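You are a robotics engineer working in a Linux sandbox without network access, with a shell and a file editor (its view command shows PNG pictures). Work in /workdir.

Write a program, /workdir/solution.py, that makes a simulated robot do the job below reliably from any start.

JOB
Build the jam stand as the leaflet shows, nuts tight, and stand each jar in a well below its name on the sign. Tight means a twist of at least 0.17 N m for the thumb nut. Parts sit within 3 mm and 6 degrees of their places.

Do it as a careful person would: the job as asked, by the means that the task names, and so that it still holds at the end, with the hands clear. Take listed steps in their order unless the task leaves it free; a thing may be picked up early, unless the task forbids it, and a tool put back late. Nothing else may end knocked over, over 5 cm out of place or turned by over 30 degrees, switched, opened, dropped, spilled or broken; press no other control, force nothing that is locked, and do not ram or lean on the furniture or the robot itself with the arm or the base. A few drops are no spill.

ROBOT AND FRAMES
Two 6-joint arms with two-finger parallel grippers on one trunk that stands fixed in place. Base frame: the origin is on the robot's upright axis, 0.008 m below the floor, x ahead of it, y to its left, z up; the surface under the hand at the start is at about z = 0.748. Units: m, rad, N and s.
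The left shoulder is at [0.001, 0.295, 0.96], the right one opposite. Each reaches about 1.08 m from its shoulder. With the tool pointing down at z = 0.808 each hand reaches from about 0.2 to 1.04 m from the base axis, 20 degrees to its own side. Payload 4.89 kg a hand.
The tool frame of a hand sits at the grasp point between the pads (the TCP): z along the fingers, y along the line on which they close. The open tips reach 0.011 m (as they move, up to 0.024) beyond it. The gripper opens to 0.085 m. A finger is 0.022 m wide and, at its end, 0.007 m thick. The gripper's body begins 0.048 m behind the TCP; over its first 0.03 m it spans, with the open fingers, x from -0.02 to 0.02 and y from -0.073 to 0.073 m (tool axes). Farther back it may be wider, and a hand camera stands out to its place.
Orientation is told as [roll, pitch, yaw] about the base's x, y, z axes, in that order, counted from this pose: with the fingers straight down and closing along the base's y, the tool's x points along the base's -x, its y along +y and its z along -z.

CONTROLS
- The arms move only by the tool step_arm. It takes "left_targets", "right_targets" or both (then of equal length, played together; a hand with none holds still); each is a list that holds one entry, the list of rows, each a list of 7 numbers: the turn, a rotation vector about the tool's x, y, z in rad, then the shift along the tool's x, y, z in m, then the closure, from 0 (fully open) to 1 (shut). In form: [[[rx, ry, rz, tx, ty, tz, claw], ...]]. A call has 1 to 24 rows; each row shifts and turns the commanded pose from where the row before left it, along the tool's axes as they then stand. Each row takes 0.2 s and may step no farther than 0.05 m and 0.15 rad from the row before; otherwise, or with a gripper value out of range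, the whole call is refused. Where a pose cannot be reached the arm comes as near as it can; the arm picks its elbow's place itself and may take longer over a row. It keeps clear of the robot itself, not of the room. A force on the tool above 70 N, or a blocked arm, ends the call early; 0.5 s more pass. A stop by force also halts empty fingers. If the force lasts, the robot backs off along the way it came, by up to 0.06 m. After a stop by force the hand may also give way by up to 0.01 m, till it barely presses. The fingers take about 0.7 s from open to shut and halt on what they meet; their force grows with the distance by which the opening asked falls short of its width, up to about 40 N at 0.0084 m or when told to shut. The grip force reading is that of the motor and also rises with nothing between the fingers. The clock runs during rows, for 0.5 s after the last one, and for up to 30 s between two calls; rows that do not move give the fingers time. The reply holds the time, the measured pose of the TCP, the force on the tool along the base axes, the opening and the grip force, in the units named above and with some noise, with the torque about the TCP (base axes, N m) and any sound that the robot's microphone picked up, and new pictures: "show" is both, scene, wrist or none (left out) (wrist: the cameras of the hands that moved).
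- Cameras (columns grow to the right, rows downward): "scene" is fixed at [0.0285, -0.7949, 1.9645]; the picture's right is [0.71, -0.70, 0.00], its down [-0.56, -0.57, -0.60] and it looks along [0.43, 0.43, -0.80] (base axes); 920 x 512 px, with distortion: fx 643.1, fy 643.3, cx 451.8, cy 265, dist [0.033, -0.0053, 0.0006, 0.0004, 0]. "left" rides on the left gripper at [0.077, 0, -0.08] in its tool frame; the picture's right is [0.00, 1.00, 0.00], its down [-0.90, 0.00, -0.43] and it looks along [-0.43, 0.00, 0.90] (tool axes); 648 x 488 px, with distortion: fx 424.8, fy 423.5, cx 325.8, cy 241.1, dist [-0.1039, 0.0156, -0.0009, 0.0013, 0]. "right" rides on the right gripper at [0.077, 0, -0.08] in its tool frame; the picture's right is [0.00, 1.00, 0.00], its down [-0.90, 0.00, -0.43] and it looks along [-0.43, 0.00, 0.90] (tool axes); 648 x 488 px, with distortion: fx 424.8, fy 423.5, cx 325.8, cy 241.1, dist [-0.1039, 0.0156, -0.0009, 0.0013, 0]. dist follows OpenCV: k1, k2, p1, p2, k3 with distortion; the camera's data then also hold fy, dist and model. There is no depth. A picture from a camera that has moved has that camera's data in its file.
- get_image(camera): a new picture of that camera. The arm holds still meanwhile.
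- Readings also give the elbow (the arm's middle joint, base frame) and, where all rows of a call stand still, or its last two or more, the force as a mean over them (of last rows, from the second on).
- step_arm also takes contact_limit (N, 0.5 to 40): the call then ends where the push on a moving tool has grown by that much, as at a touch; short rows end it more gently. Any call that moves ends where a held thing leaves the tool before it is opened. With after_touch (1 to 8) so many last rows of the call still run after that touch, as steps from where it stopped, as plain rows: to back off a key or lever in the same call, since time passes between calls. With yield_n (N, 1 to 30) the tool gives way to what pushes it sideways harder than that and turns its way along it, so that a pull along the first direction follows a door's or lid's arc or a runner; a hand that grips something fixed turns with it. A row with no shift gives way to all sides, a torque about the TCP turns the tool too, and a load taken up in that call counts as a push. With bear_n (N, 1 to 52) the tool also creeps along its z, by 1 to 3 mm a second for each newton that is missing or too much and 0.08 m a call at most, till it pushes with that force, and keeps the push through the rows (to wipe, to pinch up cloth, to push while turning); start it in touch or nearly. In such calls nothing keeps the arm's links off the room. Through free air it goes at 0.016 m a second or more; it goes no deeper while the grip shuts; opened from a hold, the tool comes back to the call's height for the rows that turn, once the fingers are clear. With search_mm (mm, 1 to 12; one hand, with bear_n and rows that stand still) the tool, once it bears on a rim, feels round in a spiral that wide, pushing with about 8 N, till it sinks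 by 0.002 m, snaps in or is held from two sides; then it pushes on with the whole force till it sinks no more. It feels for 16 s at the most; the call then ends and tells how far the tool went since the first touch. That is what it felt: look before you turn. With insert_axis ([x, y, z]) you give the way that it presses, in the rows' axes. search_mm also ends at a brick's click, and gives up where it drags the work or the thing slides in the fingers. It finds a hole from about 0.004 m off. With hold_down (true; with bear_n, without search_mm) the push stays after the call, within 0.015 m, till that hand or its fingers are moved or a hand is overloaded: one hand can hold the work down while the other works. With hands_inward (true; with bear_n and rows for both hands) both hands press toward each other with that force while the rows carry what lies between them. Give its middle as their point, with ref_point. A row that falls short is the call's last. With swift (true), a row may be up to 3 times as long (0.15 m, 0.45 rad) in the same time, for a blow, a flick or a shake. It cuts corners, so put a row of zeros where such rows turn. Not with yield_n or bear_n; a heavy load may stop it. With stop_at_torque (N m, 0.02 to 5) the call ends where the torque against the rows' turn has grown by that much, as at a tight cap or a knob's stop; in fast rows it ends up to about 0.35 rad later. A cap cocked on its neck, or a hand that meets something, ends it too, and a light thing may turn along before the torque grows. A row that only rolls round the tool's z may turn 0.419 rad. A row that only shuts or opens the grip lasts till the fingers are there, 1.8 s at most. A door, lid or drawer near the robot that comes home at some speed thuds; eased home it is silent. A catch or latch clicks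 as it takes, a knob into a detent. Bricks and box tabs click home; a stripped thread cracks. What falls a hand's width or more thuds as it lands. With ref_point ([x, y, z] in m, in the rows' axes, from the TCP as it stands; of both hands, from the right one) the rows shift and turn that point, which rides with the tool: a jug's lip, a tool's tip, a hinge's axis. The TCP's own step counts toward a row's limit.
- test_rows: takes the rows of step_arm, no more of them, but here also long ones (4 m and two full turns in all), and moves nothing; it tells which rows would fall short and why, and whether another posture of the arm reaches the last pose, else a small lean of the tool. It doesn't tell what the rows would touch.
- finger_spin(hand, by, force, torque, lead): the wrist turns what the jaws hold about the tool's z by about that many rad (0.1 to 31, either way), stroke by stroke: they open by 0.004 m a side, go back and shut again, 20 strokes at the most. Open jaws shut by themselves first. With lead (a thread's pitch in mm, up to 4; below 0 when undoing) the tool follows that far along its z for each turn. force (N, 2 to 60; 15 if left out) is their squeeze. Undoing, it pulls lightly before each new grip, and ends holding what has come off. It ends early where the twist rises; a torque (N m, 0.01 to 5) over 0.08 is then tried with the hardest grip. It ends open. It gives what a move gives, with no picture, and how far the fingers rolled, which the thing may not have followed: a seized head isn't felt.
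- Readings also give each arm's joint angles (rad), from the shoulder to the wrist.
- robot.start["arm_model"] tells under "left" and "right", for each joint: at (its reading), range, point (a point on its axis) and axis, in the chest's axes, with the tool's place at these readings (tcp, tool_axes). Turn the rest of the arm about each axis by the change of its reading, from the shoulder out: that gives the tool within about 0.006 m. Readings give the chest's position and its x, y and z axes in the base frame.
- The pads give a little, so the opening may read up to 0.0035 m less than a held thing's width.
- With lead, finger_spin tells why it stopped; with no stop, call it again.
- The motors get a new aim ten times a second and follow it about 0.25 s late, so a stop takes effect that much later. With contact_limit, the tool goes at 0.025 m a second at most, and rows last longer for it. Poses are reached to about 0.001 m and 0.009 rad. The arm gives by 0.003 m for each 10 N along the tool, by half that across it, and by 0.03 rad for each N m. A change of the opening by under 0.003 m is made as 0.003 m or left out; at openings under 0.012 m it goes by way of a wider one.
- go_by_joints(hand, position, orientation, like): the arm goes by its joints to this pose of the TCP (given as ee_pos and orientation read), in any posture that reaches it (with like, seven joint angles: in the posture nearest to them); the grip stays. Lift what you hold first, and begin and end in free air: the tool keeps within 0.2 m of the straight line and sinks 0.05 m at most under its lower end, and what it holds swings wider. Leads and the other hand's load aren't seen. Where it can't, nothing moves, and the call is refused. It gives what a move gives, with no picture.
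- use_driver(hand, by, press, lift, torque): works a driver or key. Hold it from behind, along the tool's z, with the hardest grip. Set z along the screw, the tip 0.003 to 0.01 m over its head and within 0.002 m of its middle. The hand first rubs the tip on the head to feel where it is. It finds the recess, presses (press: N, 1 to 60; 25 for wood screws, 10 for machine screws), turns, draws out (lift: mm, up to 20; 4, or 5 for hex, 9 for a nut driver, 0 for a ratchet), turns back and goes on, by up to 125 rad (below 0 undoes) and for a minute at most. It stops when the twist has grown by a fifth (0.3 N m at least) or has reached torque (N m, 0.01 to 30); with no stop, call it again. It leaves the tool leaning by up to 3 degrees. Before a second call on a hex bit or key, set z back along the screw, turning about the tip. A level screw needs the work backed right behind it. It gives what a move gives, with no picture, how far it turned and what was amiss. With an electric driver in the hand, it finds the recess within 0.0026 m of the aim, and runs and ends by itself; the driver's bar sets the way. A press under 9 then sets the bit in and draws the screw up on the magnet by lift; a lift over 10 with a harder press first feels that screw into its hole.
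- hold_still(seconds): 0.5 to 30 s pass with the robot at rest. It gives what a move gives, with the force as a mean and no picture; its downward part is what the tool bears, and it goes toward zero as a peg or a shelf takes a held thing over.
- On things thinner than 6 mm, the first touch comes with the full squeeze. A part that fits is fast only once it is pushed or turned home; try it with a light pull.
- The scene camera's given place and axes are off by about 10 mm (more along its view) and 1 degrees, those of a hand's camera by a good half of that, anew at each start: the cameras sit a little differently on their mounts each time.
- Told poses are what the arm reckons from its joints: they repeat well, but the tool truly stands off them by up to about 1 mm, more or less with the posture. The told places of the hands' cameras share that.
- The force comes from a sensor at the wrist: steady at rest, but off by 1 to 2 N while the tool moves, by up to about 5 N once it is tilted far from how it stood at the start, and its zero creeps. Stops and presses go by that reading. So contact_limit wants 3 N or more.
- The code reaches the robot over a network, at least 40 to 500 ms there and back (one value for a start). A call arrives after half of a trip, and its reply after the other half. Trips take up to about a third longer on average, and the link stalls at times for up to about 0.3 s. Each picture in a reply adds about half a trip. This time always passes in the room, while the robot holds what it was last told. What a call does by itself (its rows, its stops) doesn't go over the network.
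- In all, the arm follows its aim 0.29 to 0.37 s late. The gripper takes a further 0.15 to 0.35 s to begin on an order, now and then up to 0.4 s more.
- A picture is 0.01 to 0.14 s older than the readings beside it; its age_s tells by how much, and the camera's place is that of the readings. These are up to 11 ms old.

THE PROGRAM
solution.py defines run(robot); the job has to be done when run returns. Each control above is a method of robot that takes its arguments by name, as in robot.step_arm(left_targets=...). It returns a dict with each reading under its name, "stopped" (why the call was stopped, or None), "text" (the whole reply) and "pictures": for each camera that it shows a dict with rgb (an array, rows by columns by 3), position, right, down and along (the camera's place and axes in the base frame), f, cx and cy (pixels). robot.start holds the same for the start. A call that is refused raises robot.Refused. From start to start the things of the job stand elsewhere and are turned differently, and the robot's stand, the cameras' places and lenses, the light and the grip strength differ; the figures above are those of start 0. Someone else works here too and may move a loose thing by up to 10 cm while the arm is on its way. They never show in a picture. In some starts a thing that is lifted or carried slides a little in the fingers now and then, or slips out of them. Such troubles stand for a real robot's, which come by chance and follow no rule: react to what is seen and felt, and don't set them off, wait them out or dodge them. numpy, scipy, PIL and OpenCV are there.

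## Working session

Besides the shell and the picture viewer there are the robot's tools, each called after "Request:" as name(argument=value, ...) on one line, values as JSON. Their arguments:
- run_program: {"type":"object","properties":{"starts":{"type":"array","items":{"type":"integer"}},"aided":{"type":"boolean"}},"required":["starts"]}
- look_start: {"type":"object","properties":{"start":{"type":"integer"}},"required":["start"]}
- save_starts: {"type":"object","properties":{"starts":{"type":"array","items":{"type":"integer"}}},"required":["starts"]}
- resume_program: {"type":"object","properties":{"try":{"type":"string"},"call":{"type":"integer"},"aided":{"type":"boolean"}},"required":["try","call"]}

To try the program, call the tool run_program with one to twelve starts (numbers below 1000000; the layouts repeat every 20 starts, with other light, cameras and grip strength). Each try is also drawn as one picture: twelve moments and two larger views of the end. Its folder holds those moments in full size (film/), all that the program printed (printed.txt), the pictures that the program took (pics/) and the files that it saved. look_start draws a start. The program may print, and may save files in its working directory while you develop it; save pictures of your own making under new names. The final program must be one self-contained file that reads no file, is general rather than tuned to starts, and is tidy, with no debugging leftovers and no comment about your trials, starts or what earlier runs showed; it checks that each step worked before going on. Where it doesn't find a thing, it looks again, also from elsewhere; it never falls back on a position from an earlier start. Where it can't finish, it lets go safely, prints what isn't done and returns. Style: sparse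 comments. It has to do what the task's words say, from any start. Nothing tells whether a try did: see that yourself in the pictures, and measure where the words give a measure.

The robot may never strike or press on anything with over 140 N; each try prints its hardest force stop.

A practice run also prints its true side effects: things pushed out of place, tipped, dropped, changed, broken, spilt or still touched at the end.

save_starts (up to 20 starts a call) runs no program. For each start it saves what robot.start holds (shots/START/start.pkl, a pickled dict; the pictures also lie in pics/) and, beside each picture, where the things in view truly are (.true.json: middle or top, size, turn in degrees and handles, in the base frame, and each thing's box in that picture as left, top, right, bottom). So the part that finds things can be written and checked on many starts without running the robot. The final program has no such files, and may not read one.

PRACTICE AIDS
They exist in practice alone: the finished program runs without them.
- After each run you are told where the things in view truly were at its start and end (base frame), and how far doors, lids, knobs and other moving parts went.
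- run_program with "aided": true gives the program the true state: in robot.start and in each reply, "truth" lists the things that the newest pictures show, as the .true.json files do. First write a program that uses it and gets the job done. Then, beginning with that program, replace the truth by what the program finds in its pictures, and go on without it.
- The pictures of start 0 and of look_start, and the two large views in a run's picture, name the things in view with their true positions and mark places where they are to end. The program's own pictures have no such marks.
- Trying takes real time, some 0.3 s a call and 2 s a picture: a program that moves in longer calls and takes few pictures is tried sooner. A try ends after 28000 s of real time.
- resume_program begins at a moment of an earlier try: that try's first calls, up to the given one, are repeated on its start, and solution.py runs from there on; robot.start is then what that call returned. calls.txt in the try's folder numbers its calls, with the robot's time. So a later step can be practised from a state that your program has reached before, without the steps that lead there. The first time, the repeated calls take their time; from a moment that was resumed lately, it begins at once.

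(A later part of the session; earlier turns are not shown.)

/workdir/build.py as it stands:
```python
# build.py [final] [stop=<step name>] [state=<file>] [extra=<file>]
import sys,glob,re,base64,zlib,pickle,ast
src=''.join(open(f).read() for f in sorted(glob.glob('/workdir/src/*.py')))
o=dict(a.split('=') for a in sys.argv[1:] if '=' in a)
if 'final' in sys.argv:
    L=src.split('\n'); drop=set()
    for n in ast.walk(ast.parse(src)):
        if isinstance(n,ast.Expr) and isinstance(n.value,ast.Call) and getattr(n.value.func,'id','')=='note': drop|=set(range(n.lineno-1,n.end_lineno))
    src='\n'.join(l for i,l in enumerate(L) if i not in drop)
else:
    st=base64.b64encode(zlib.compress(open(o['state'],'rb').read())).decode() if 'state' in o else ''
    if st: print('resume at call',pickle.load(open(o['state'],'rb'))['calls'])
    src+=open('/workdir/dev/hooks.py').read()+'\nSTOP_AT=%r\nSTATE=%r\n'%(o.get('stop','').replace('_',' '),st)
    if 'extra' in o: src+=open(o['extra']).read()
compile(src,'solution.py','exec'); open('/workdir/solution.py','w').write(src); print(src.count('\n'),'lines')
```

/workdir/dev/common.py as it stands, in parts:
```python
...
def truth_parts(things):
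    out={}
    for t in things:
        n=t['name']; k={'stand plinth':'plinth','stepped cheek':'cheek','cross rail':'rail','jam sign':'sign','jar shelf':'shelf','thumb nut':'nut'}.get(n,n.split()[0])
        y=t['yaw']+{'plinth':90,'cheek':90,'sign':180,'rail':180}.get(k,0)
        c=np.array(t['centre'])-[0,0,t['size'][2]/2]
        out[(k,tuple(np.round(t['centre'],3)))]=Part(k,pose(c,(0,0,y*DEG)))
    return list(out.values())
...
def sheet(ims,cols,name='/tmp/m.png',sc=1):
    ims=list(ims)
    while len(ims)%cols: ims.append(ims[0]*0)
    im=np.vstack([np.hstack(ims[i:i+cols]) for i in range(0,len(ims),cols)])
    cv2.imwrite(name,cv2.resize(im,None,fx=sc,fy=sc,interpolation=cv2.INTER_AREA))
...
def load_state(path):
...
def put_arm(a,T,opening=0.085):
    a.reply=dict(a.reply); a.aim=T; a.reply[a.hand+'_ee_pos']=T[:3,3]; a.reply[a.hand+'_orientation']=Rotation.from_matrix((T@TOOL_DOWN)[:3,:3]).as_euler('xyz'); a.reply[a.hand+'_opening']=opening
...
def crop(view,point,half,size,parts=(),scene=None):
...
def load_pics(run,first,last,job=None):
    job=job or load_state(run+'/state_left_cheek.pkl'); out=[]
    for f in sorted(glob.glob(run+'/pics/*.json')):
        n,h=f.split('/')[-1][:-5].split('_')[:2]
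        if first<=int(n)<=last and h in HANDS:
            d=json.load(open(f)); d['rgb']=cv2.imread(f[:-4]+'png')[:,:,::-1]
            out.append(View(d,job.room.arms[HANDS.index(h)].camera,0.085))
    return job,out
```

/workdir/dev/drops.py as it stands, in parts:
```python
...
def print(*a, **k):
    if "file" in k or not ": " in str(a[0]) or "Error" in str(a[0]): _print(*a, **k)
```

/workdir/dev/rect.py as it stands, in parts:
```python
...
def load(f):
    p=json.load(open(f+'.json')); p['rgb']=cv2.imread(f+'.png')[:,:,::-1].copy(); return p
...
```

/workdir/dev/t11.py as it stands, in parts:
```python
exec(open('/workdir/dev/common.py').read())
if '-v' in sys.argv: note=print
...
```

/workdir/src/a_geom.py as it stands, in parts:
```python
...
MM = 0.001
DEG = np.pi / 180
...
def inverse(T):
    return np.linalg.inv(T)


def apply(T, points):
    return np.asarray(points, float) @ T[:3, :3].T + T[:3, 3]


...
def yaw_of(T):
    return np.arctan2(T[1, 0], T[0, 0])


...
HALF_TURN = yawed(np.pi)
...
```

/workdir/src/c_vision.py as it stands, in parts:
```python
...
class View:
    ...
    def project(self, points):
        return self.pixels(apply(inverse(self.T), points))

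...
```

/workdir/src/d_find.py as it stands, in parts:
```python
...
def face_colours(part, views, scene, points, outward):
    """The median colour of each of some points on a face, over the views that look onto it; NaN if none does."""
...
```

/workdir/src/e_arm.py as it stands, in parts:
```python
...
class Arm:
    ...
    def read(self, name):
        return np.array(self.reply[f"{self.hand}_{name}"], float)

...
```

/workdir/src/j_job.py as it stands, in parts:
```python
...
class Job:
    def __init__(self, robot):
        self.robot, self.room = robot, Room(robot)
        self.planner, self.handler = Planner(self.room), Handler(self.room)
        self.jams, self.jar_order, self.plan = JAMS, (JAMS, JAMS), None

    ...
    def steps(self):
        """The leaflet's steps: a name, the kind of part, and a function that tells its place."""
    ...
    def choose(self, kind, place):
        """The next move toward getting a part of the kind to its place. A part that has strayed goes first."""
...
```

```bash
cd /workdir && cat > dev/t14.py <<'E'
exec(open('/workdir/dev/common.py').read())
for run in sys.argv[1:]:
    job=load_state(run+'/state_left_cheek.pkl'); r=job.room; out=[]
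    st=pickle.load(open(run+'/state_left_cheek.pkl','rb')); job.jar_order=st.get('jar_order',job.jar_order)
    for a in r.arms: put_arm(a,a.home)
    for name,kind,place in job.steps():
        for i in range(3):
            try: p=job.choose(kind,place)
            except Trouble as e: out.append(kind+':NONE'); break
            out.append('%s%s%.0f'%(kind[:2],'>'*(p.place is not place),p.cost)); p.part.T=p.place()
            if p.place is place: r.loose.remove(p.part); r.stand[name]=p.part; break
    print(run[5:],' '.join(out),flush=True)
E
python dev/t14.py runs/019_start* runs/020_start{40,42,48} > /tmp/o1 2>&1 & python dev/t14.py runs/020_start{49,50,51,55,56} runs/021_start{53,57,58,59} >/tmp/o2 2>&1; wait; cat /tmp/o1 /tmp/o2
```

```text
019_start1 ch1 ch0 ra17 sh1 nu9 nu>35 nu9 sh1 nu>37 nu12 nu>35 nu9 si1 st1 ap3 go3 bl3 st1 ap2 go2 bl2
019_start12 ch3 ch0 ra16 sh1 nu9 nu9 sh1 nu9 nut:NONE si3 st1 ap3 go3 bl3 st1 ap2 go2 bl2
019_start14 ch2 ch0 ra17 sh1 nu9 nu9 sh4 nu12 nu9 si7 st2 ap3 go3 bl3 st1 ap2 go2 bl2
019_start3 ch1 ch0 ra17 sh1 nu9 nu9 sh1 nu10 nu>35 nu9 si1 st1 ap3 go3 bl3 st1 ap2 go2 bl2
019_start4 ch3 ch2 ra18 sh1 nu9 nu12 sh1 nu9 nu9 si1 st2 ap5 go3 bl3 st12 ap16 go>28 go3 bl3
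019_start5 ch1 ch0 ra18 sh1 nu9 nu11 sh1 nu>36 nu11 nu>35 nu9 si2 st1 ap3 go3 bl3 st1 ap2 go2 bl2
019_start6 ch2 ch0 ra1 sh0 nu9 nu9 sh1 nu10 nu10 si1 st1 ap3 go3 bl3 st1 ap2 go2 bl2
019_start7 ch1 ch0 ra18 sh1 nu9 nu9 sh1 nu9 nu9 si1 st1 ap3 go3 bl3 st1 ap>29 ap2 go2 bl2
020_start40 ch1 ch0 ra16 sh0 nu9 nu9 sh1 nu9 nu>35 nu9 si1 st1 ap3 go3 bl3 st1 ap3 go3 bl3
020_start42 ch2 ch0 ra17 sh1 nu9 nu>35 nu9 sh9 nu9 nu>35 nu9 si9 st2 ap3 go3 bl3 st1 ap3 go8 bl2
020_start48 ch1 ch0 ra17 sh1 nu9 nu9 sh0 nu9 nu9 si1 st1 ap3 go3 bl3 st1 ap2 go2 bl2
020_start49 ch2 ch0 ra17 sh1 nu9 nu>36 nu9 sh1 nu9 nu>35 nu9 si10 st2 ap3 go3 bl3 st1 ap2 go2 bl3
020_start50 ch5 ch1 ra17 sh16 nu9 nu9 sh1 nu9 nu9 si1 st1 ap3 go3 bl3 st1 ap2 go2 bl2
020_start51 ch1 ch0 ra17 sh0 nu9 nu9 sh1 nu9 nu>35 nu9 si2 st1 ap3 go3 bl3 st1 ap2 go2 bl3
020_start55 ch1 ch0 ra16 sh1 nu9 nu16 sh1 nu9 nu>35 nu9 si1 st1 ap3 go3 bl3 st1 ap2 go2 bl2
020_start56 ch3 ch3 ra17 sh1 nu9 nu9 sh0 nu9 nu13 si2 st1 ap3 go3 bl3 st1 ap2 go2 bl3
021_start53 ch1 ch0 ra17 sh0 nu9 nu9 sh0 nu9 nu9 si1 ap1 go3 st3 bl3 ap1 go2 st2 bl2
021_start57 ch1 ch0 ra17 sh1 nu9 nu9 sh10 nu9 nu9 si1 go1 ap3 st3 bl3 st1 ap2 go2 bl2
021_start58 ch2 ch0 ra17 sh8 nu9 nu9 sh1 nu9 nu14 si4 bl1 st2 ap3 go5 ap1 bl4 st2 go2
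021_start59 ch1 ch0 ra17 sh1 nu9 nu9 sh16 nu9 nu14 si1 bl1 go3 st1 ap5 bl1 st1 go2 ap2
```

```bash
cd /workdir && python build.py && rm -rf /tmp/src_022 && cp -r src /tmp/src_022
```

```text
2207 lines
```

Request:
run_program(starts=[62,69,71,73,75,76,78,80])

```text
start 62: the program ran to its end; ended at 2611 s after 826 calls; force stops 0; side effects: none; picture: runs/022_start62/film.png
truly, at the start (base frame, m): stand plinth middle [0.852, -0.008, 0.751], turned -91.0 degrees; stepped cheek middle [0.883, -0.302, 0.813], turned -87.0 degrees; stepped cheek middle [0.88, -0.248, 0.813], turned -87.0 degrees; cross rail middle [0.639, -0.016, 0.759], turned -81.0 degrees; jam sign middle [0.678, -0.01, 0.788], turned -81.0 degrees; jar shelf middle [0.766, 0.205, 0.748], turned 1.0 degrees; jar shelf middle [0.874, 0.315, 0.748], turned -5.0 degrees; gooseberry jar middle [0.874, -0.396, 0.765], turned -119.0 degrees; apricot jar middle [0.669, -0.26, 0.765], turned 169.0 degrees; strawberry jar middle [0.802, -0.412, 0.765], turned 91.0 degrees; blackberry jar middle [0.75, -0.247, 0.765], turned 9.0 degrees; blackberry jar middle [0.823, -0.527, 0.765], turned -45.0 degrees; strawberry jar middle [0.706, -0.427, 0.765], turned -105.0 degrees; apricot jar middle [1.065, -0.374, 0.765], turned -155.0 degrees; gooseberry jar middle [1.113, -0.296, 0.765], turned 31.0 degrees; thumb nut middle [0.999, 0.224, 0.749], turned -24.0 degrees
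truly, at the end (base frame, m): stand plinth middle [0.852, -0.008, 0.751], turned -91.0 degrees; stepped cheek middle [0.851, -0.138, 0.816], turned -91.0 degrees; stepped cheek middle [0.855, 0.123, 0.816], turned -91.0 degrees; cross rail middle [0.777, -0.007, 0.785], turned -91.0 degrees; jam sign middle [0.928, -0.009, 0.899], turned -91.0 degrees; jar shelf middle [0.874, -0.008, 0.856], turned 89.0 degrees; jar shelf middle [0.798, -0.007, 0.806], turned -91.0 degrees; gooseberry jar middle [0.874, -0.035, 0.879], turned -44.0 degrees; apricot jar middle [0.875, 0.019, 0.879], turned -163.0 degrees; strawberry jar middle [0.876, 0.073, 0.879], turned 164.0 degrees; blackberry jar middle [0.873, -0.088, 0.879], turned 52.0 degrees; blackberry jar middle [0.796, -0.088, 0.829], turned 28.0 degrees; strawberry jar middle [0.799, 0.074, 0.829], turned -30.0 degrees; apricot jar middle [0.798, 0.02, 0.829], turned 146.0 degrees; gooseberry jar middle [0.797, -0.034, 0.829], turned 15.0 degrees; thumb nut middle [0.796, -0.137, 0.821], turned -68.0 degrees
upper left nut: the nut was not between the fingers
The stand is built and stocked.

start 69: the program ran to its end; ended at 2561 s after 853 calls; force stops 0; side effects: none; picture: runs/022_start69/film.png
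truly, at the start (base frame, m): stand plinth middle [0.854, 0.006, 0.743], turned -89.0 degrees; stepped cheek middle [0.901, -0.273, 0.805], turned -95.0 degrees; stepped cheek middle [0.906, -0.219, 0.805], turned -95.0 degrees; cross rail middle [0.647, 0.018, 0.751], turned -87.0 degrees; jam sign middle [0.687, 0.021, 0.78], turned -87.0 degrees; jar shelf middle [0.776, 0.234, 0.74], turned 0.0 degrees; jar shelf middle [0.774, 0.329, 0.74], turned -1.0 degrees; gooseberry jar middle [0.607, -0.211, 0.757], turned -114.0 degrees; apricot jar middle [0.777, -0.349, 0.757], turned -102.0 degrees; strawberry jar middle [0.719, -0.471, 0.757], turned 142.0 degrees; blackberry jar middle [0.684, -0.256, 0.757], turned -25.0 degrees; blackberry jar middle [1.054, -0.322, 0.757], turned -178.0 degrees; strawberry jar middle [0.615, -0.399, 0.757], turned 65.0 degrees; apricot jar middle [0.921, -0.438, 0.757], turned 110.0 degrees; gooseberry jar middle [0.885, -0.346, 0.757], turned -53.0 degrees; thumb nut middle [0.837, 0.435, 0.741], turned 64.0 degrees
truly, at the end (base frame, m): stand plinth middle [0.854, 0.006, 0.743], turned -89.0 degrees; stepped cheek middle [0.856, -0.124, 0.808], turned -90.0 degrees; stepped cheek middle [0.852, 0.136, 0.808], turned -89.0 degrees; cross rail middle [0.778, 0.005, 0.777], turned -89.0 degrees; jam sign middle [0.929, 0.006, 0.891], turned -89.0 degrees; jar shelf middle [0.799, 0.005, 0.798], turned -89.0 degrees; jar shelf middle [0.874, 0.006, 0.848], turned -89.0 degrees; gooseberry jar middle [0.875, -0.021, 0.871], turned -126.0 degrees; apricot jar middle [0.874, 0.033, 0.871], turned -48.0 degrees; strawberry jar middle [0.797, 0.087, 0.821], turned -144.0 degrees; blackberry jar middle [0.8, -0.076, 0.821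], turned 36.0 degrees; blackberry jar middle [0.876, -0.075, 0.871], turned -135.0 degrees; strawberry jar middle [0.874, 0.087, 0.871], turned 50.0 degrees; apricot jar middle [0.798, 0.033, 0.821], turned -173.0 degrees; gooseberry jar middle [0.8, -0.021, 0.821], turned -33.0 degrees; thumb nut middle [0.873, 0.136, 0.863], turned 16.0 degrees
The stand is built and stocked.

start 71: the program ran to its end; ended at 2308 s after 806 calls; force stops 0; side effects: none; picture: runs/022_start71/film.png
truly, at the start (base frame, m): stand plinth middle [0.731, -0.156, 0.741], turned -92.0 degrees; stepped cheek middle [0.719, -0.437, 0.804], turned -109.0 degrees; stepped cheek middle [0.737, -0.386, 0.804], turned -109.0 degrees; cross rail middle [0.504, -0.124, 0.749], turned -88.0 degrees; jam sign middle [0.544, -0.123, 0.779], turned -88.0 degrees; jar shelf middle [0.669, 0.075, 0.738], turned -7.0 degrees; jar shelf middle [0.749, 0.179, 0.738], turned -7.0 degrees; gooseberry jar middle [0.466, -0.317, 0.755], turned 74.0 degrees; apricot jar middle [0.512, -0.397, 0.755], turned -36.0 degrees; strawberry jar middle [0.48, -0.631, 0.755], turned 180.0 degrees; blackberry jar middle [0.545, -0.534, 0.755], turned -6.0 degrees; blackberry jar middle [0.438, -0.385, 0.755], turned 166.0 degrees; strawberry jar middle [0.444, -0.554, 0.755], turned 158.0 degrees; apricot jar middle [0.685, -0.638, 0.755], turned -142.0 degrees; gooseberry jar middle [0.884, -0.542, 0.755], turned 149.0 degrees; thumb nut middle [0.86, 0.249, 0.739], turned 154.0 degrees
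truly, at the end (base frame, m): stand plinth middle [0.731, -0.156, 0.741], turned -92.0 degrees; stepped cheek middle [0.726, -0.286, 0.807], turned -92.0 degrees; stepped cheek middle [0.736, -0.026, 0.807], turned -92.0 degrees; cross rail middle [0.655, -0.153, 0.775], turned -92.0 degrees; jam sign middle [0.807, -0.159, 0.89], turned -92.0 degrees; jar shelf middle [0.676, -0.154, 0.796], turned -92.0 degrees; jar shelf middle [0.752, -0.156, 0.846], turned -92.0 degrees; gooseberry jar middle [0.751, -0.182, 0.869], turned 87.0 degrees; apricot jar middle [0.753, -0.129, 0.869], turned -53.0 degrees; strawberry jar middle [0.678, -0.073, 0.819], turned -78.0 degrees; blackberry jar middle [0.674, -0.235, 0.819], turned 82.0 degrees; blackberry jar middle [0.749, -0.237, 0.869], turned -135.0 degrees; strawberry jar middle [0.756, -0.075, 0.869], turned 156.0 degrees; apricot jar middle [0.677, -0.126, 0.819], turned -54.0 degrees; gooseberry jar middle [0.675, -0.18, 0.819], turned 177.0 degrees; thumb nut middle [0.757, -0.027, 0.861], turned 120.0 degrees
upper right nut: the nut slipped out of the fingers
The stand is built and stocked.

start 73: the program ran to its end; ended at 2712 s after 951 calls; force stops 0; side effects: none; picture: runs/022_start73/film.png
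truly, at the start (base frame, m): stand plinth middle [0.701, -0.023, 0.751], turned -91.0 degrees; stepped cheek middle [0.706, -0.299, 0.814], turned -77.0 degrees; stepped cheek middle [0.694, -0.246, 0.814], turned -77.0 degrees; cross rail middle [0.489, -0.09, 0.759], turned -86.0 degrees; jam sign middle [0.529, -0.087, 0.789], turned -86.0 degrees; jar shelf middle [0.599, 0.203, 0.748], turned 6.0 degrees; jar shelf middle [0.608, 0.295, 0.748], turned 0.0 degrees; gooseberry jar middle [0.448, -0.277, 0.765], turned -96.0 degrees; apricot jar middle [0.439, -0.191, 0.765], turned 173.0 degrees; strawberry jar middle [0.508, -0.367, 0.765], turned 87.0 degrees; blackberry jar middle [0.612, -0.41, 0.765], turned -8.0 degrees; blackberry jar middle [0.589, -0.523, 0.765], turned -169.0 degrees; strawberry jar middle [0.719, -0.512, 0.765], turned 84.0 degrees; apricot jar middle [0.686, -0.373, 0.765], turned -1.0 degrees; gooseberry jar middle [0.852, -0.384, 0.765], turned -30.0 degrees; thumb nut middle [0.633, 0.437, 0.749], turned 96.0 degrees
truly, at the end (base frame, m): stand plinth middle [0.701, -0.023, 0.751], turned -91.0 degrees; stepped cheek middle [0.698, -0.153, 0.817], turned -92.0 degrees; stepped cheek middle [0.703, 0.107, 0.817], turned -92.0 degrees; cross rail middle [0.625, -0.021, 0.785], turned -91.0 degrees; jam sign middle [0.777, -0.025, 0.9], turned -91.0 degrees; jar shelf middle [0.646, -0.022, 0.806], turned -91.0 degrees; jar shelf middle [0.722, -0.023, 0.856], turned -91.0 degrees; gooseberry jar middle [0.721, -0.05, 0.879], turned -21.0 degrees; apricot jar middle [0.647, 0.005, 0.829], turned -164.0 degrees; strawberry jar middle [0.725, 0.058, 0.879], turned 71.0 degrees; blackberry jar middle [0.72, -0.104, 0.879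], turned 65.0 degrees; blackberry jar middle [0.645, -0.103, 0.829], turned -93.0 degrees; strawberry jar middle [0.647, 0.058, 0.829], turned 157.0 degrees; apricot jar middle [0.723, 0.004, 0.879], turned 42.0 degrees; gooseberry jar middle [0.645, -0.049, 0.829], turned 43.0 degrees; thumb nut middle [0.643, -0.151, 0.821], turned 34.0 degrees
lower apricot jar: no apricot is to be seen
lower blackberry jar: the blackberry is not where it was
The stand is built and stocked.

start 75: the program ran to its end; ended at 2307 s after 750 calls; force stops 0; side effects: none; picture: runs/022_start75/film.png
truly, at the start (base frame, m): stand plinth middle [0.775, -0.063, 0.757], turned -89.0 degrees; stepped cheek middle [0.762, -0.346, 0.819], turned -90.0 degrees; stepped cheek middle [0.762, -0.292, 0.819], turned -90.0 degrees; cross rail middle [0.557, -0.031, 0.765], turned -82.0 degrees; jam sign middle [0.596, -0.026, 0.794], turned -82.0 degrees; jar shelf middle [0.714, 0.183, 0.754], turned -5.0 degrees; jar shelf middle [0.751, 0.265, 0.754], turned -2.0 degrees; gooseberry jar middle [0.537, -0.211, 0.771], turned 85.0 degrees; apricot jar middle [0.632, -0.402, 0.771], turned 143.0 degrees; strawberry jar middle [0.676, -0.483, 0.771], turned -95.0 degrees; blackberry jar middle [0.606, -0.262, 0.771], turned 92.0 degrees; blackberry jar middle [0.507, -0.529, 0.771], turned -93.0 degrees; strawberry jar middle [0.524, -0.332, 0.771], turned -18.0 degrees; apricot jar middle [0.748, -0.425, 0.771], turned -173.0 degrees; gooseberry jar middle [0.899, -0.456, 0.771], turned 104.0 degrees; thumb nut middle [0.531, 0.244, 0.755], turned 121.0 degrees
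truly, at the end (base frame, m): stand plinth middle [0.775, -0.063, 0.757], turned -89.0 degrees; stepped cheek middle [0.776, -0.193, 0.822], turned -90.0 degrees; stepped cheek middle [0.773, 0.067, 0.822], turned -89.0 degrees; cross rail middle [0.699, -0.064, 0.791], turned -90.0 degrees; jam sign middle [0.851, -0.063, 0.905], turned -89.0 degrees; jar shelf middle [0.72, -0.063, 0.812], turned -90.0 degrees; jar shelf middle [0.795, -0.062, 0.862], turned -90.0 degrees; gooseberry jar middle [0.796, -0.09, 0.885], turned 70.0 degrees; apricot jar middle [0.795, -0.036, 0.885], turned 144.0 degrees; strawberry jar middle [0.72, 0.018, 0.835], turned -21.0 degrees; blackberry jar middle [0.796, -0.143, 0.885], turned 136.0 degrees; blackberry jar middle [0.72, -0.144, 0.835], turned -2.0 degrees; strawberry jar middle [0.795, 0.018, 0.885], turned -32.0 degrees; apricot jar middle [0.72, -0.036, 0.835], turned -142.0 degrees; gooseberry jar middle [0.719, -0.089, 0.835], turned 180.0 degrees; thumb nut middle [0.718, 0.066, 0.827], turned 88.0 degrees
The stand is built and stocked.

start 76: the program ran to its end; ended at 2701 s after 825 calls; force stops 0; side effects: none; picture: runs/022_start76/film.png
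truly, at the start (base frame, m): stand plinth middle [0.754, -0.045, 0.753], turned -93.0 degrees; stepped cheek middle [0.751, -0.312, 0.815], turned -92.0 degrees; stepped cheek middle [0.753, -0.258, 0.815], turned -92.0 degrees; cross rail middle [0.575, -0.039, 0.761], turned -88.0 degrees; jam sign middle [0.615, -0.037, 0.79], turned -88.0 degrees; jar shelf middle [0.732, 0.177, 0.75], turned 2.0 degrees; jar shelf middle [0.765, 0.322, 0.75], turned -5.0 degrees; gooseberry jar middle [0.545, -0.313, 0.767], turned -109.0 degrees; apricot jar middle [0.91, -0.278, 0.767], turned -163.0 degrees; strawberry jar middle [0.708, -0.504, 0.767], turned -12.0 degrees; blackberry jar middle [0.565, -0.231, 0.767], turned 62.0 degrees; blackberry jar middle [0.533, -0.475, 0.767], turned -145.0 degrees; strawberry jar middle [0.879, -0.512, 0.767], turned -34.0 degrees; apricot jar middle [0.624, -0.396, 0.767], turned -156.0 degrees; gooseberry jar middle [0.761, -0.401, 0.767], turned -102.0 degrees; thumb nut middle [0.536, 0.297, 0.751], turned -38.0 degrees
truly, at the end (base frame, m): stand plinth middle [0.754, -0.044, 0.753], turned -93.0 degrees; stepped cheek middle [0.747, -0.174, 0.818], turned 87.0 degrees; stepped cheek middle [0.761, 0.085, 0.818], turned 87.0 degrees; cross rail middle [0.83, -0.049, 0.787], turned -93.0 degrees; jam sign middle [0.678, -0.04, 0.901], turned 87.0 degrees; jar shelf middle [0.809, -0.047, 0.808], turned -93.0 degrees; jar shelf middle [0.734, -0.042, 0.858], turned -93.0 degrees; gooseberry jar middle [0.735, -0.016, 0.881], turned -173.0 degrees; apricot jar middle [0.732, -0.07, 0.881], turned -152.0 degrees; strawberry jar middle [0.728, -0.123, 0.881], turned -62.0 degrees; blackberry jar middle [0.738, 0.039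, 0.881], turned 104.0 degrees; blackberry jar middle [0.813, 0.034, 0.831], turned 166.0 degrees; strawberry jar middle [0.805, -0.128, 0.831], turned 38.0 degrees; apricot jar middle [0.808, -0.074, 0.831], turned -82.0 degrees; gooseberry jar middle [0.81, -0.02, 0.831], turned -90.0 degrees; thumb nut middle [0.802, -0.177, 0.823], turned -84.0 degrees
lower left nut: the nut was not between the fingers
The stand is built and stocked.

start 78: the program ran to its end; ended at 2439 s after 812 calls; force stops 0; side effects: none; picture: runs/022_start78/film.png
truly, at the start (base frame, m): stand plinth middle [0.815, 0.078, 0.759], turned -95.0 degrees; stepped cheek middle [0.845, -0.193, 0.821], turned -85.0 degrees; stepped cheek middle [0.84, -0.139, 0.821], turned -85.0 degrees; cross rail middle [0.605, 0.081, 0.767], turned -90.0 degrees; jam sign middle [0.645, 0.081, 0.796], turned -90.0 degrees; jar shelf middle [0.737, 0.296, 0.756], turned 3.0 degrees; jar shelf middle [0.851, 0.544, 0.756], turned -93.0 degrees; gooseberry jar middle [0.719, -0.402, 0.773], turned -99.0 degrees; apricot jar middle [0.633, -0.264, 0.773], turned -177.0 degrees; strawberry jar middle [0.645, -0.351, 0.773], turned -79.0 degrees; blackberry jar middle [0.631, -0.146, 0.773], turned -12.0 degrees; blackberry jar middle [1.06, -0.225, 0.773], turned -66.0 degrees; strawberry jar middle [0.736, -0.251, 0.773], turned 99.0 degrees; apricot jar middle [0.906, -0.263, 0.773], turned -157.0 degrees; gooseberry jar middle [0.85, -0.362, 0.773], turned 16.0 degrees; thumb nut middle [0.667, 0.512, 0.757], turned 165.0 degrees
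truly, at the end (base frame, m): stand plinth middle [0.815, 0.078, 0.759], turned -95.0 degrees; stepped cheek middle [0.805, -0.051, 0.824], turned -95.0 degrees; stepped cheek middle [0.825, 0.207, 0.824], turned -95.0 degrees; cross rail middle [0.739, 0.084, 0.793], turned -95.0 degrees; jam sign middle [0.891, 0.072, 0.907], turned -94.0 degrees; jar shelf middle [0.761, 0.082, 0.814], turned -95.0 degrees; jar shelf middle [0.837, 0.077, 0.864], turned 85.0 degrees; gooseberry jar middle [0.76, 0.056, 0.837], turned -29.0 degrees; apricot jar middle [0.763, 0.109, 0.837], turned -152.0 degrees; strawberry jar middle [0.768, 0.163, 0.837], turned -9.0 degrees; blackberry jar middle [0.831, -0.004, 0.887], turned 13.0 degrees; blackberry jar middle [0.755, 0.002, 0.837], turned -26.0 degrees; strawberry jar middle [0.843, 0.157, 0.887], turned 90.0 degrees; apricot jar middle [0.839, 0.104, 0.887], turned -102.0 degrees; gooseberry jar middle [0.835, 0.05, 0.887], turned 68.0 degrees; thumb nut middle [0.846, 0.206, 0.879], turned 123.0 degrees
The stand is built and stocked.

start 80: the program ran to its end; ended at 1275 s after 579 calls; force stops 0; side effects: none; picture: runs/022_start80/film.png
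truly, at the start (base frame, m): stand plinth middle [0.731, -0.108, 0.755], turned -80.0 degrees; stepped cheek middle [0.74, -0.422, 0.817], turned -123.0 degrees; stepped cheek middle [0.77, -0.377, 0.817], turned -123.0 degrees; cross rail middle [0.474, -0.068, 0.763], turned -91.0 degrees; jam sign middle [0.514, -0.068, 0.792], turned -91.0 degrees; jar shelf middle [0.702, 0.13, 0.752], turned -3.0 degrees; jar shelf middle [0.76, 0.363, 0.752], turned 106.0 degrees; gooseberry jar middle [0.479, -0.32, 0.769], turned 98.0 degrees; apricot jar middle [0.517, -0.57, 0.769], turned 154.0 degrees; strawberry jar middle [0.5, -0.399, 0.769], turned -168.0 degrees; blackberry jar middle [0.575, -0.343, 0.769], turned 24.0 degrees; blackberry jar middle [0.622, -0.581, 0.769], turned -113.0 degrees; strawberry jar middle [0.579, -0.421, 0.769], turned -55.0 degrees; apricot jar middle [0.858, -0.535, 0.769], turned 174.0 degrees; gooseberry jar middle [0.728, -0.569, 0.769], turned 174.0 degrees; thumb nut middle [0.505, 0.402, 0.753], turned 73.0 degrees
truly, at the end (base frame, m): stand plinth middle [0.731, -0.108, 0.755], turned -80.0 degrees; stepped cheek middle [0.754, -0.235, 0.82], turned -80.0 degrees; stepped cheek middle [0.708, 0.02, 0.82], turned -80.0 degrees; cross rail middle [0.656, -0.12, 0.789], turned -80.0 degrees; jam sign middle [0.513, -0.068, 0.792], turned -90.0 degrees; jar shelf middle [0.677, -0.117, 0.81], turned -80.0 degrees; jar shelf middle [0.76, 0.363, 0.752], turned 106.0 degrees; gooseberry jar middle [0.479, -0.32, 0.769], turned 98.0 degrees; apricot jar middle [0.517, -0.57, 0.769], turned 154.0 degrees; strawberry jar middle [0.5, -0.399, 0.769], turned -168.0 degrees; blackberry jar middle [0.575, -0.343, 0.769], turned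 24.0 degrees; blackberry jar middle [0.622, -0.581, 0.769], turned -113.0 degrees; strawberry jar middle [0.579, -0.421, 0.769], turned -55.0 degrees; apricot jar middle [0.858, -0.535, 0.769], turned 174.0 degrees; gooseberry jar middle [0.728, -0.569, 0.769], turned 174.0 degrees; thumb nut middle [0.505, 0.402, 0.753], turned 73.0 degrees
lower right nut: the nut does not go into its place
lower right nut: the nut does not go into its place
lower right nut: the nut does not go into its place
lower right nut: the nut does not go into its place
lower right nut: the nut does not go into its place
Stopped: the lower right nut could not be fitted
Not done: lower right nut, upper shelf, upper left nut, upper right nut, sign, upper blackberry jar, upper gooseberry jar, upper strawberry jar, upper apricot jar, lower strawberry jar, lower gooseberry jar, lower blackberry jar, lower apricot jar
```

```bash
cd /workdir; grep -H "label" runs/0{19,20,21,22}_*/log.txt | sed 's/runs.//; s/.log.txt: *label//' | tr '\n' ';'; echo; grep -n -A40 "^-- lower left nut" runs/022_start80/log.txt | cut -c1-220
```

```text
019_start1 2.823;019_start12 2.544;019_start14 1.6802;019_start3 2.3964;019_start4 0.8023;019_start4 0.8915;019_start4 0.8217;019_start4 0.8919;019_start5 2.1819;019_start6 2.9173;019_start7 2.6891;020_start40 2.8492;020_start42 2.1644;020_start48 2.681;020_start49 2.0401;020_start50 2.2543;020_start51 2.6337;020_start55 2.3162;020_start56 1.1008;020_start56 1.1008;020_start56 1.1008;021_start41 2.9025;021_start47 2.5432;021_start52 2.5454;021_start53 2.3388;021_start57 1.8643;021_start58 2.0641;021_start59 2.6106;021_start60 3.0659;022_start62 2.2967;022_start69 2.2529;022_start71 2.6491;022_start73 2.6058;022_start75 2.5305;022_start76 0.9545;022_start76 0.9545;022_start76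 0.9545;022_start78 2.3883;022_start80 2.8969;
118:-- lower left nut call 222 cpu 37
119-== nut right cost 9.7 tilt 0 [ 0.    0.   26.93]  t 392.5
120-pick nut right evidence 1.00 [0.16 0.01 0.06]
121-  closed 0.0248 [-0.5   0.3   0.3  -0.02 -0.06  0.02] 28.7
122-  stand [-0.17  0.05] 0.8939
123-  gauge 3 slid [ 0.02  0.32 -0.53] [ 0.03 -0.9   0.01] ev [0.89] 0.82
124-    held at 8.1
125-    held at 6.1
126-  spin [ 1.02 -0.79 32.25] fingers rolled: 18.326 | strokes: 7
127-  nut at [ 0.35 -0.98  4.59] ev 1.00
128-  spin [ 0.29 -0.45 32.75] fingers rolled: 15.708 | strokes: 6
129-  nut at [ 0.31 -0.9   1.88] ev 1.00
130-  spin [-0.43 -0.11 30.55] fingers rolled: 4.451 | strokes: 5 | stopped: the twist at the wrist rose to the torque asked for
131-  nut at [0.05 0.16 0.79] ev 0.95
132-  spin [-0.25 -0.19 30.45] fingers rolled: 0.471 | strokes: 2 | stopped: the twist at the wrist rose to the torque asked for
133-  nut at [-0.42  0.34  1.17] ev 1.00
134-  placed [ 0.29 -0.23  0.07] ev 0.96 0.96
135--- lower right nut call 266 cpu 39
136-== nut right cost 10.1 tilt 0 [ 0.    0.   26.93]  t 695.9
137-pick nut right evidence 1.00 [-0.03  0.31 -0.03]
138-  closed 0.0245 [-0.7  -0.3   1.    0.04 -0.09  0.01] 28.5
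139-  stand [-0.18 -0.04] 0.8921
140-  gauge 3 slid [-0.05  0.05 -0.46] [ 0.01 -0.87 -0.01] ev [0.85] 0.83
141-  stand [0.11 0.19] 0.9395
142-  gauge 3 slid [ 0.31  0.17 -0.09] [ 0.03  0.05 -0.  ] ev [0.87] 0.81
143-  stand [0.07 0.07] 0.9541
144-  gauge 3 slid [-0.2   0.01 -0.32] [ 0.01 -0.29 -0.01] ev [0.81] 0.83
145-!! lower right nut the nut does not go into its place
146-  stand [-0.08  0.04] 0.9381
147-  gauge 3 slid [0.02 0.3  0.5 ] [ 0.    0.15 -0.  ] ev [0.85] 0.84
148-  stand [0.07 0.02] 0.9619
149-  gauge 3 slid [-0.   -0.31 -0.21] [ 0.02  0.01 -0.01] ev [0.85] 0.83
150-  stand [-0.    0.01] 0.9295
151-  gauge 3 slid [-0.05 -0.11 -0.02] [ 0.02 -0.01 -0.01] ev [0.85] 0.82
152-!! lower right nut the nut does not go into its place
153-  stand [-0.05  0.05] 0.941
154-  gauge 3 slid [-0.18 -0.02 -0.01] [ 0.02  0.05 -0.01] ev [0.9] 0.83
155-  stand [0.17 0.13] 0.9569
156-  gauge 3 slid [ 0.17  0.06 -0.02] [ 0.01  0.02 -0.01] ev [0.82] 0.86
157-  stand [-0.25 -0.05] 0.9317
158-  gauge 3 slid [-0.41  0.05  0.1 ] [ 0.02  0.14 -0.01] ev [0.9] 0.83
```

```bash
cd /workdir && cat > /tmp/j8.py <<'E'
exec(open('/workdir/dev/common.py').read())
ims=[]
for run in sys.argv[1:]:
    job,views=load_pics(run,1,75); p=job.room.plinth
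    T=p.T if p.T[0,0]>0 else p.T@HALF_TURN
    print(len(views))
    ims+=[crop(v,apply(T,(-0.1,0,0.01)),0.17,500) for v in views[20:21]+[views[14],views[18]]]
sheet(ims,3)
E
python /tmp/j8.py runs/022_start76 runs/022_start75
```

```text
25
23
```

View /tmp/m.png

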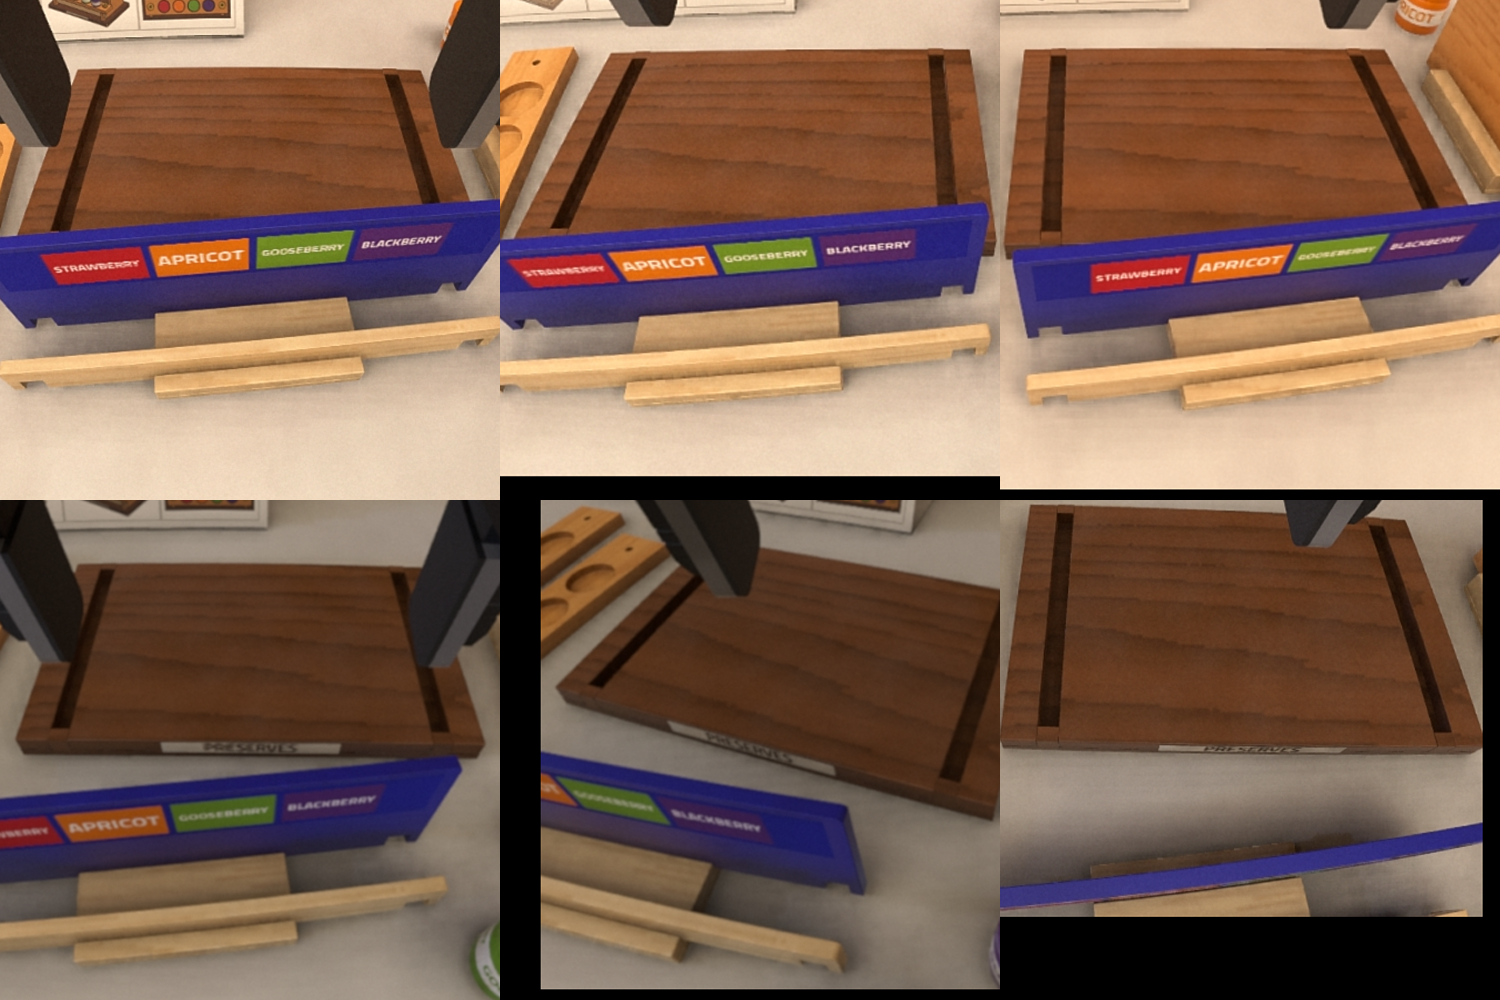

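```bash
cd /workdir && cat > /tmp/j8.py <<'E'
exec(open('/workdir/dev/common.py').read())
for s in range(20):
    th=[t for f in glob.glob(f'shots/{s}/pics/*.true.json') for t in (lambda d: d if isinstance(d,list) else d.get('things',d))(json.load(open(f)))]
    ps=truth_parts(th); g=lambda k:[p for p in ps if p.kind==k]
    if g('plinth') and g('sign'): print(s,round(yaw_of(g('plinth')[0].T)/DEG),((inverse(g('plinth')[0].T)@g('sign')[0].T)[:2,3]/MM).round(),round(yaw_of(g('sign')[0].T)/DEG),end='; ')
ims=[]
for run in sys.argv[1:]:
    job,views=load_pics(run,1,80); p=job.room.plinth
    if p.T[0,0]<0: p.T=p.T@HALF_TURN
    pts=np.array([(-100, y, z) for z in (6, 10, 14) for y in np.linspace(-140, 140, 57)])
    for v in views[20:24]:
        c=face_colours(p,[v],job.room.parts,pts,(-1,0,0)); ok=~np.isnan(c[:,0])
        v.rgb=v.rgb.copy()
        for q in v.project(apply(p.T,pts[ok]*MM))[::3]: v.rgb[int(round(q[1])),int(round(q[0]))]=(0,255,0)
        ims.append(crop(v,apply(p.T,(-0.1,0,0.01)),0.17,400))
sheet(ims,4)
E
python /tmp/j8.py runs/022_start76 runs/020_start56 runs/019_start4
```

```text
0 10 [-207.   77.] 89; 1 -15 [-193.   -4.] 72; 2 -1 [-174.   -5.] 99; 3 0 [-163.   21.] 95; 4 170 [167.  45.] 96; 5 -9 [-156.  -21.] 91; 6 4 [-183.   31.] 91; 7 -9 [-184.  -18.] 89; 8 10 [-178.   11.] 98; 9 1 [-167.   18.] 93; 10 0 [-167.  -13.] 101; 11 -2 [-188.   26.] 92; 12 5 [-177.   32.] 85; 13 -1 [-171.  -67.] 94; 14 -5 [-157.  -23.] 87; 15 1 [-178.   40.] 98; 16 -3 [-139.    1.] 92; 17 -1 [-159.  -58.] 92; 18 -5 [-170.  -12.] 90; 19 -16 [-177.   -9.] 77; 
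```

View /tmp/m.png

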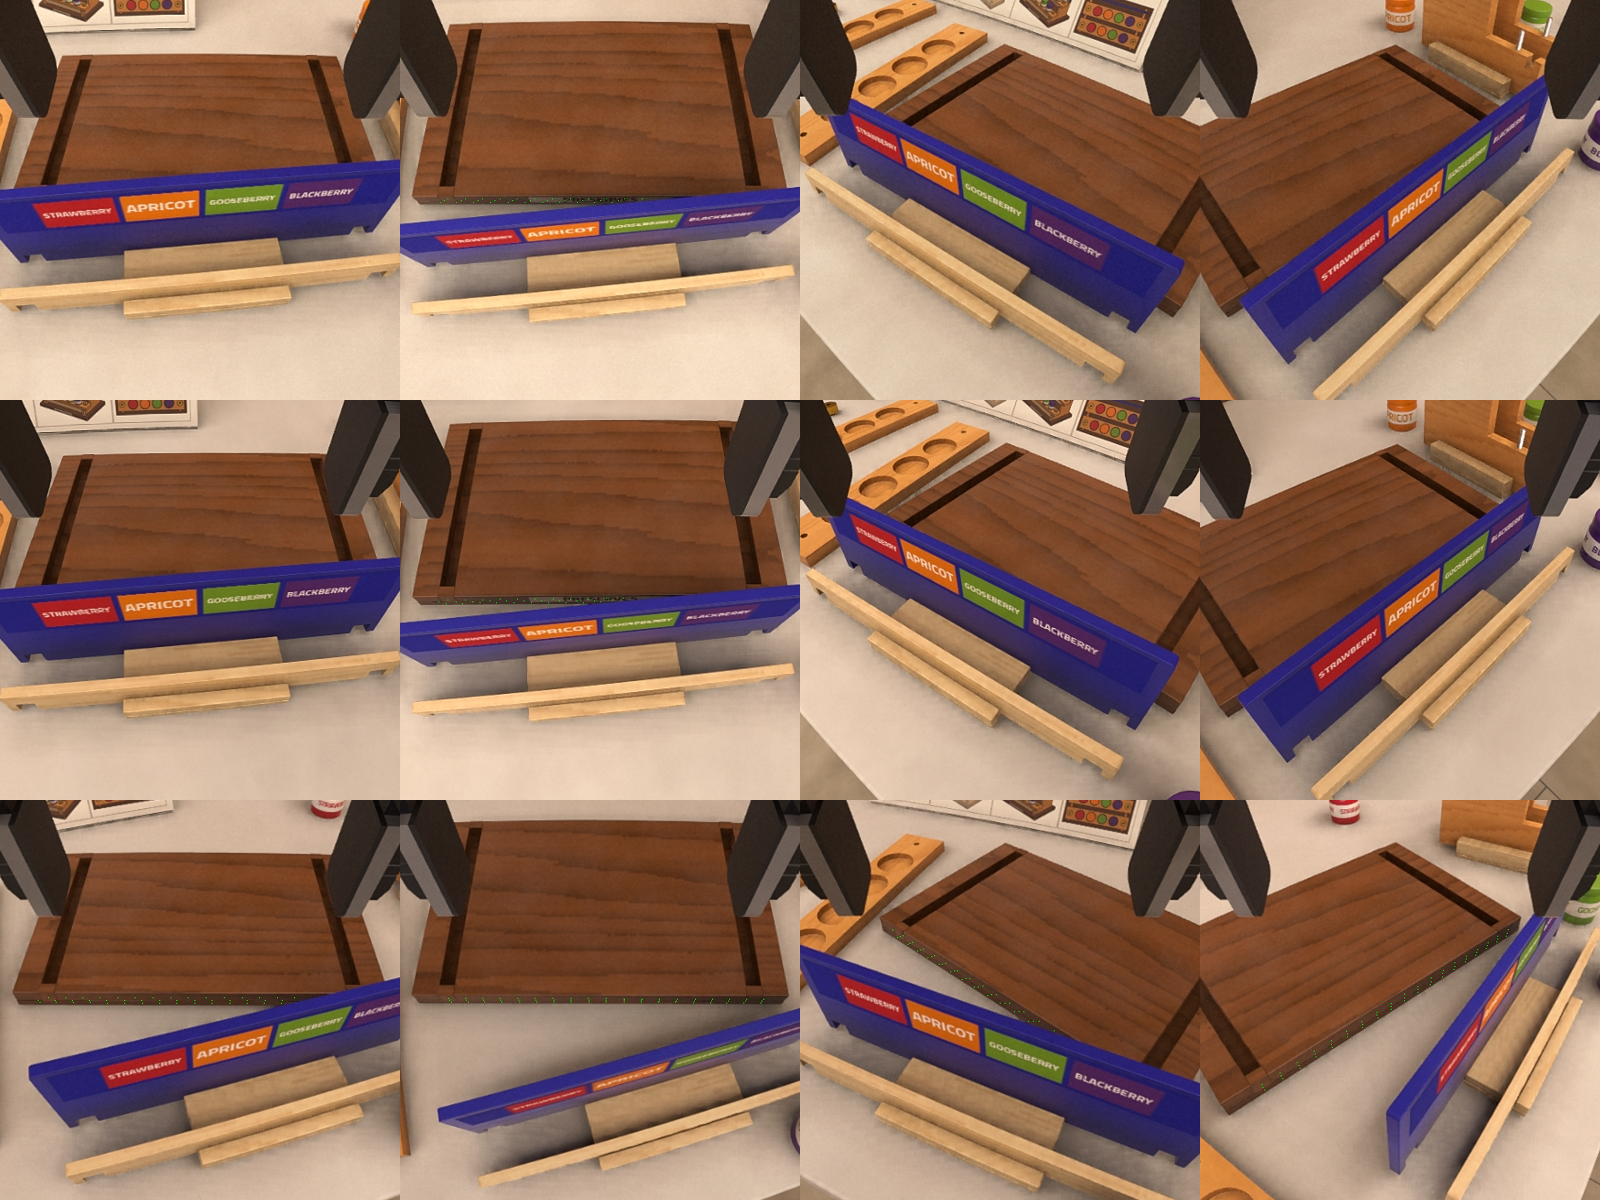

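```bash
cd /workdir && cat > /tmp/j8.py <<'E'
exec(open('/workdir/dev/common.py').read())
import warnings; warnings.simplefilter('ignore')
ims=[]
for run in sys.argv[1:]:
    job,views=load_pics(run,1,80); p=job.room.plinth
    n=open(run+'/log.txt').read().count('  label'); n=4 if n>1 else 1
    if p.T[0,0]<0: p.T=p.T@HALF_TURN
    ys=np.arange(-150,150.1,1); zs=np.arange(20,0,-1)
    pts=np.array([(-100, y, z) for z in zs for y in ys])
    c=face_colours(p,views[20:20+n],job.room.parts,pts,(-1,0,0))
    if np.isnan(c).mean()>0.7: c=face_colours(p,views[20:22],job.room.parts,pts,(-1,0,0))
    c=c.reshape(len(zs),-1,3)
    im=np.nan_to_num(c/np.nanpercentile(c,99)*255).clip(0,255).astype('u1')[:,::-1,::-1]; im=cv2.resize(im,(750,50)); cv2.putText(im,run[-2:],(0,20),0,0.6,(0,255,0)); ims.append(im)
    b=c[5:16]; i=np.nanmedian(b[:,(abs(ys)>44)&(abs(ys)<57)].reshape(-1,3),0); o=np.nanmedian(b[:,(abs(ys)>65)&(abs(ys)<78)].reshape(-1,3),0)
    print(run[-2:],i/o,end=' ')
sheet(ims,2)
E
python /tmp/j8.py runs/0{19,20,21,22}_start* runs/018_start4
```

```text
t1 [2.13 2.8  3.37] 12 [1.97 2.58 3.  ] 14 [1.61 1.98 2.19] t3 [1.97 2.43 2.58] t4 [1.02 1.01 0.97] t5 [2.15 2.65 2.96] t6 [2.12 2.86 3.7 ] t7 [2.15 2.8  3.34] 40 [2.04 2.7  3.32] 42 [1.84 2.29 2.57] 48 [2.09 2.66 3.05] 49 [1.98 2.41 2.54] 50 [1.68 2.18 2.48] 51 [2.18 2.88 3.45] 55 [1.97 2.51 2.9 ] 56 [1.42 1.6  1.56] 41 [2.2  2.89 3.43] 47 [1.95 2.58 3.17] 52 [1.95 2.53 3.  ] 53 [1.97 2.57 3.09] 57 [1.6  1.89 2.22] 58 [1.91 2.38 2.6 ] 59 [2.07 2.7  3.16] 60 [2.11 2.74 3.32] 62 [1.86 2.3  2.59] 69 [2.05 2.57 2.91] 71 [2.14 2.82 3.33] 73 [2.04 2.7  3.2 ] 75 [2.17 2.75 3.22] 76 [1.37 1.54 1.58] 78 [2.08 2.62 2.99] 80 [2.13 2.8  3.36] Traceback (most recent call last):
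  File "/tmp/j8.py", line 5, in <module>
    job,views=load_pics(run,1,80); p=job.room.plinth
              ~~~~~~~~~^^^^^^^^^^
  File "<string>", line 77, in load_pics
  File "<string>", line 39, in load_state
FileNotFoundError: [Errno 2] No such file or directory: 'runs/018_start4/state_left_cheek.pkl'
```

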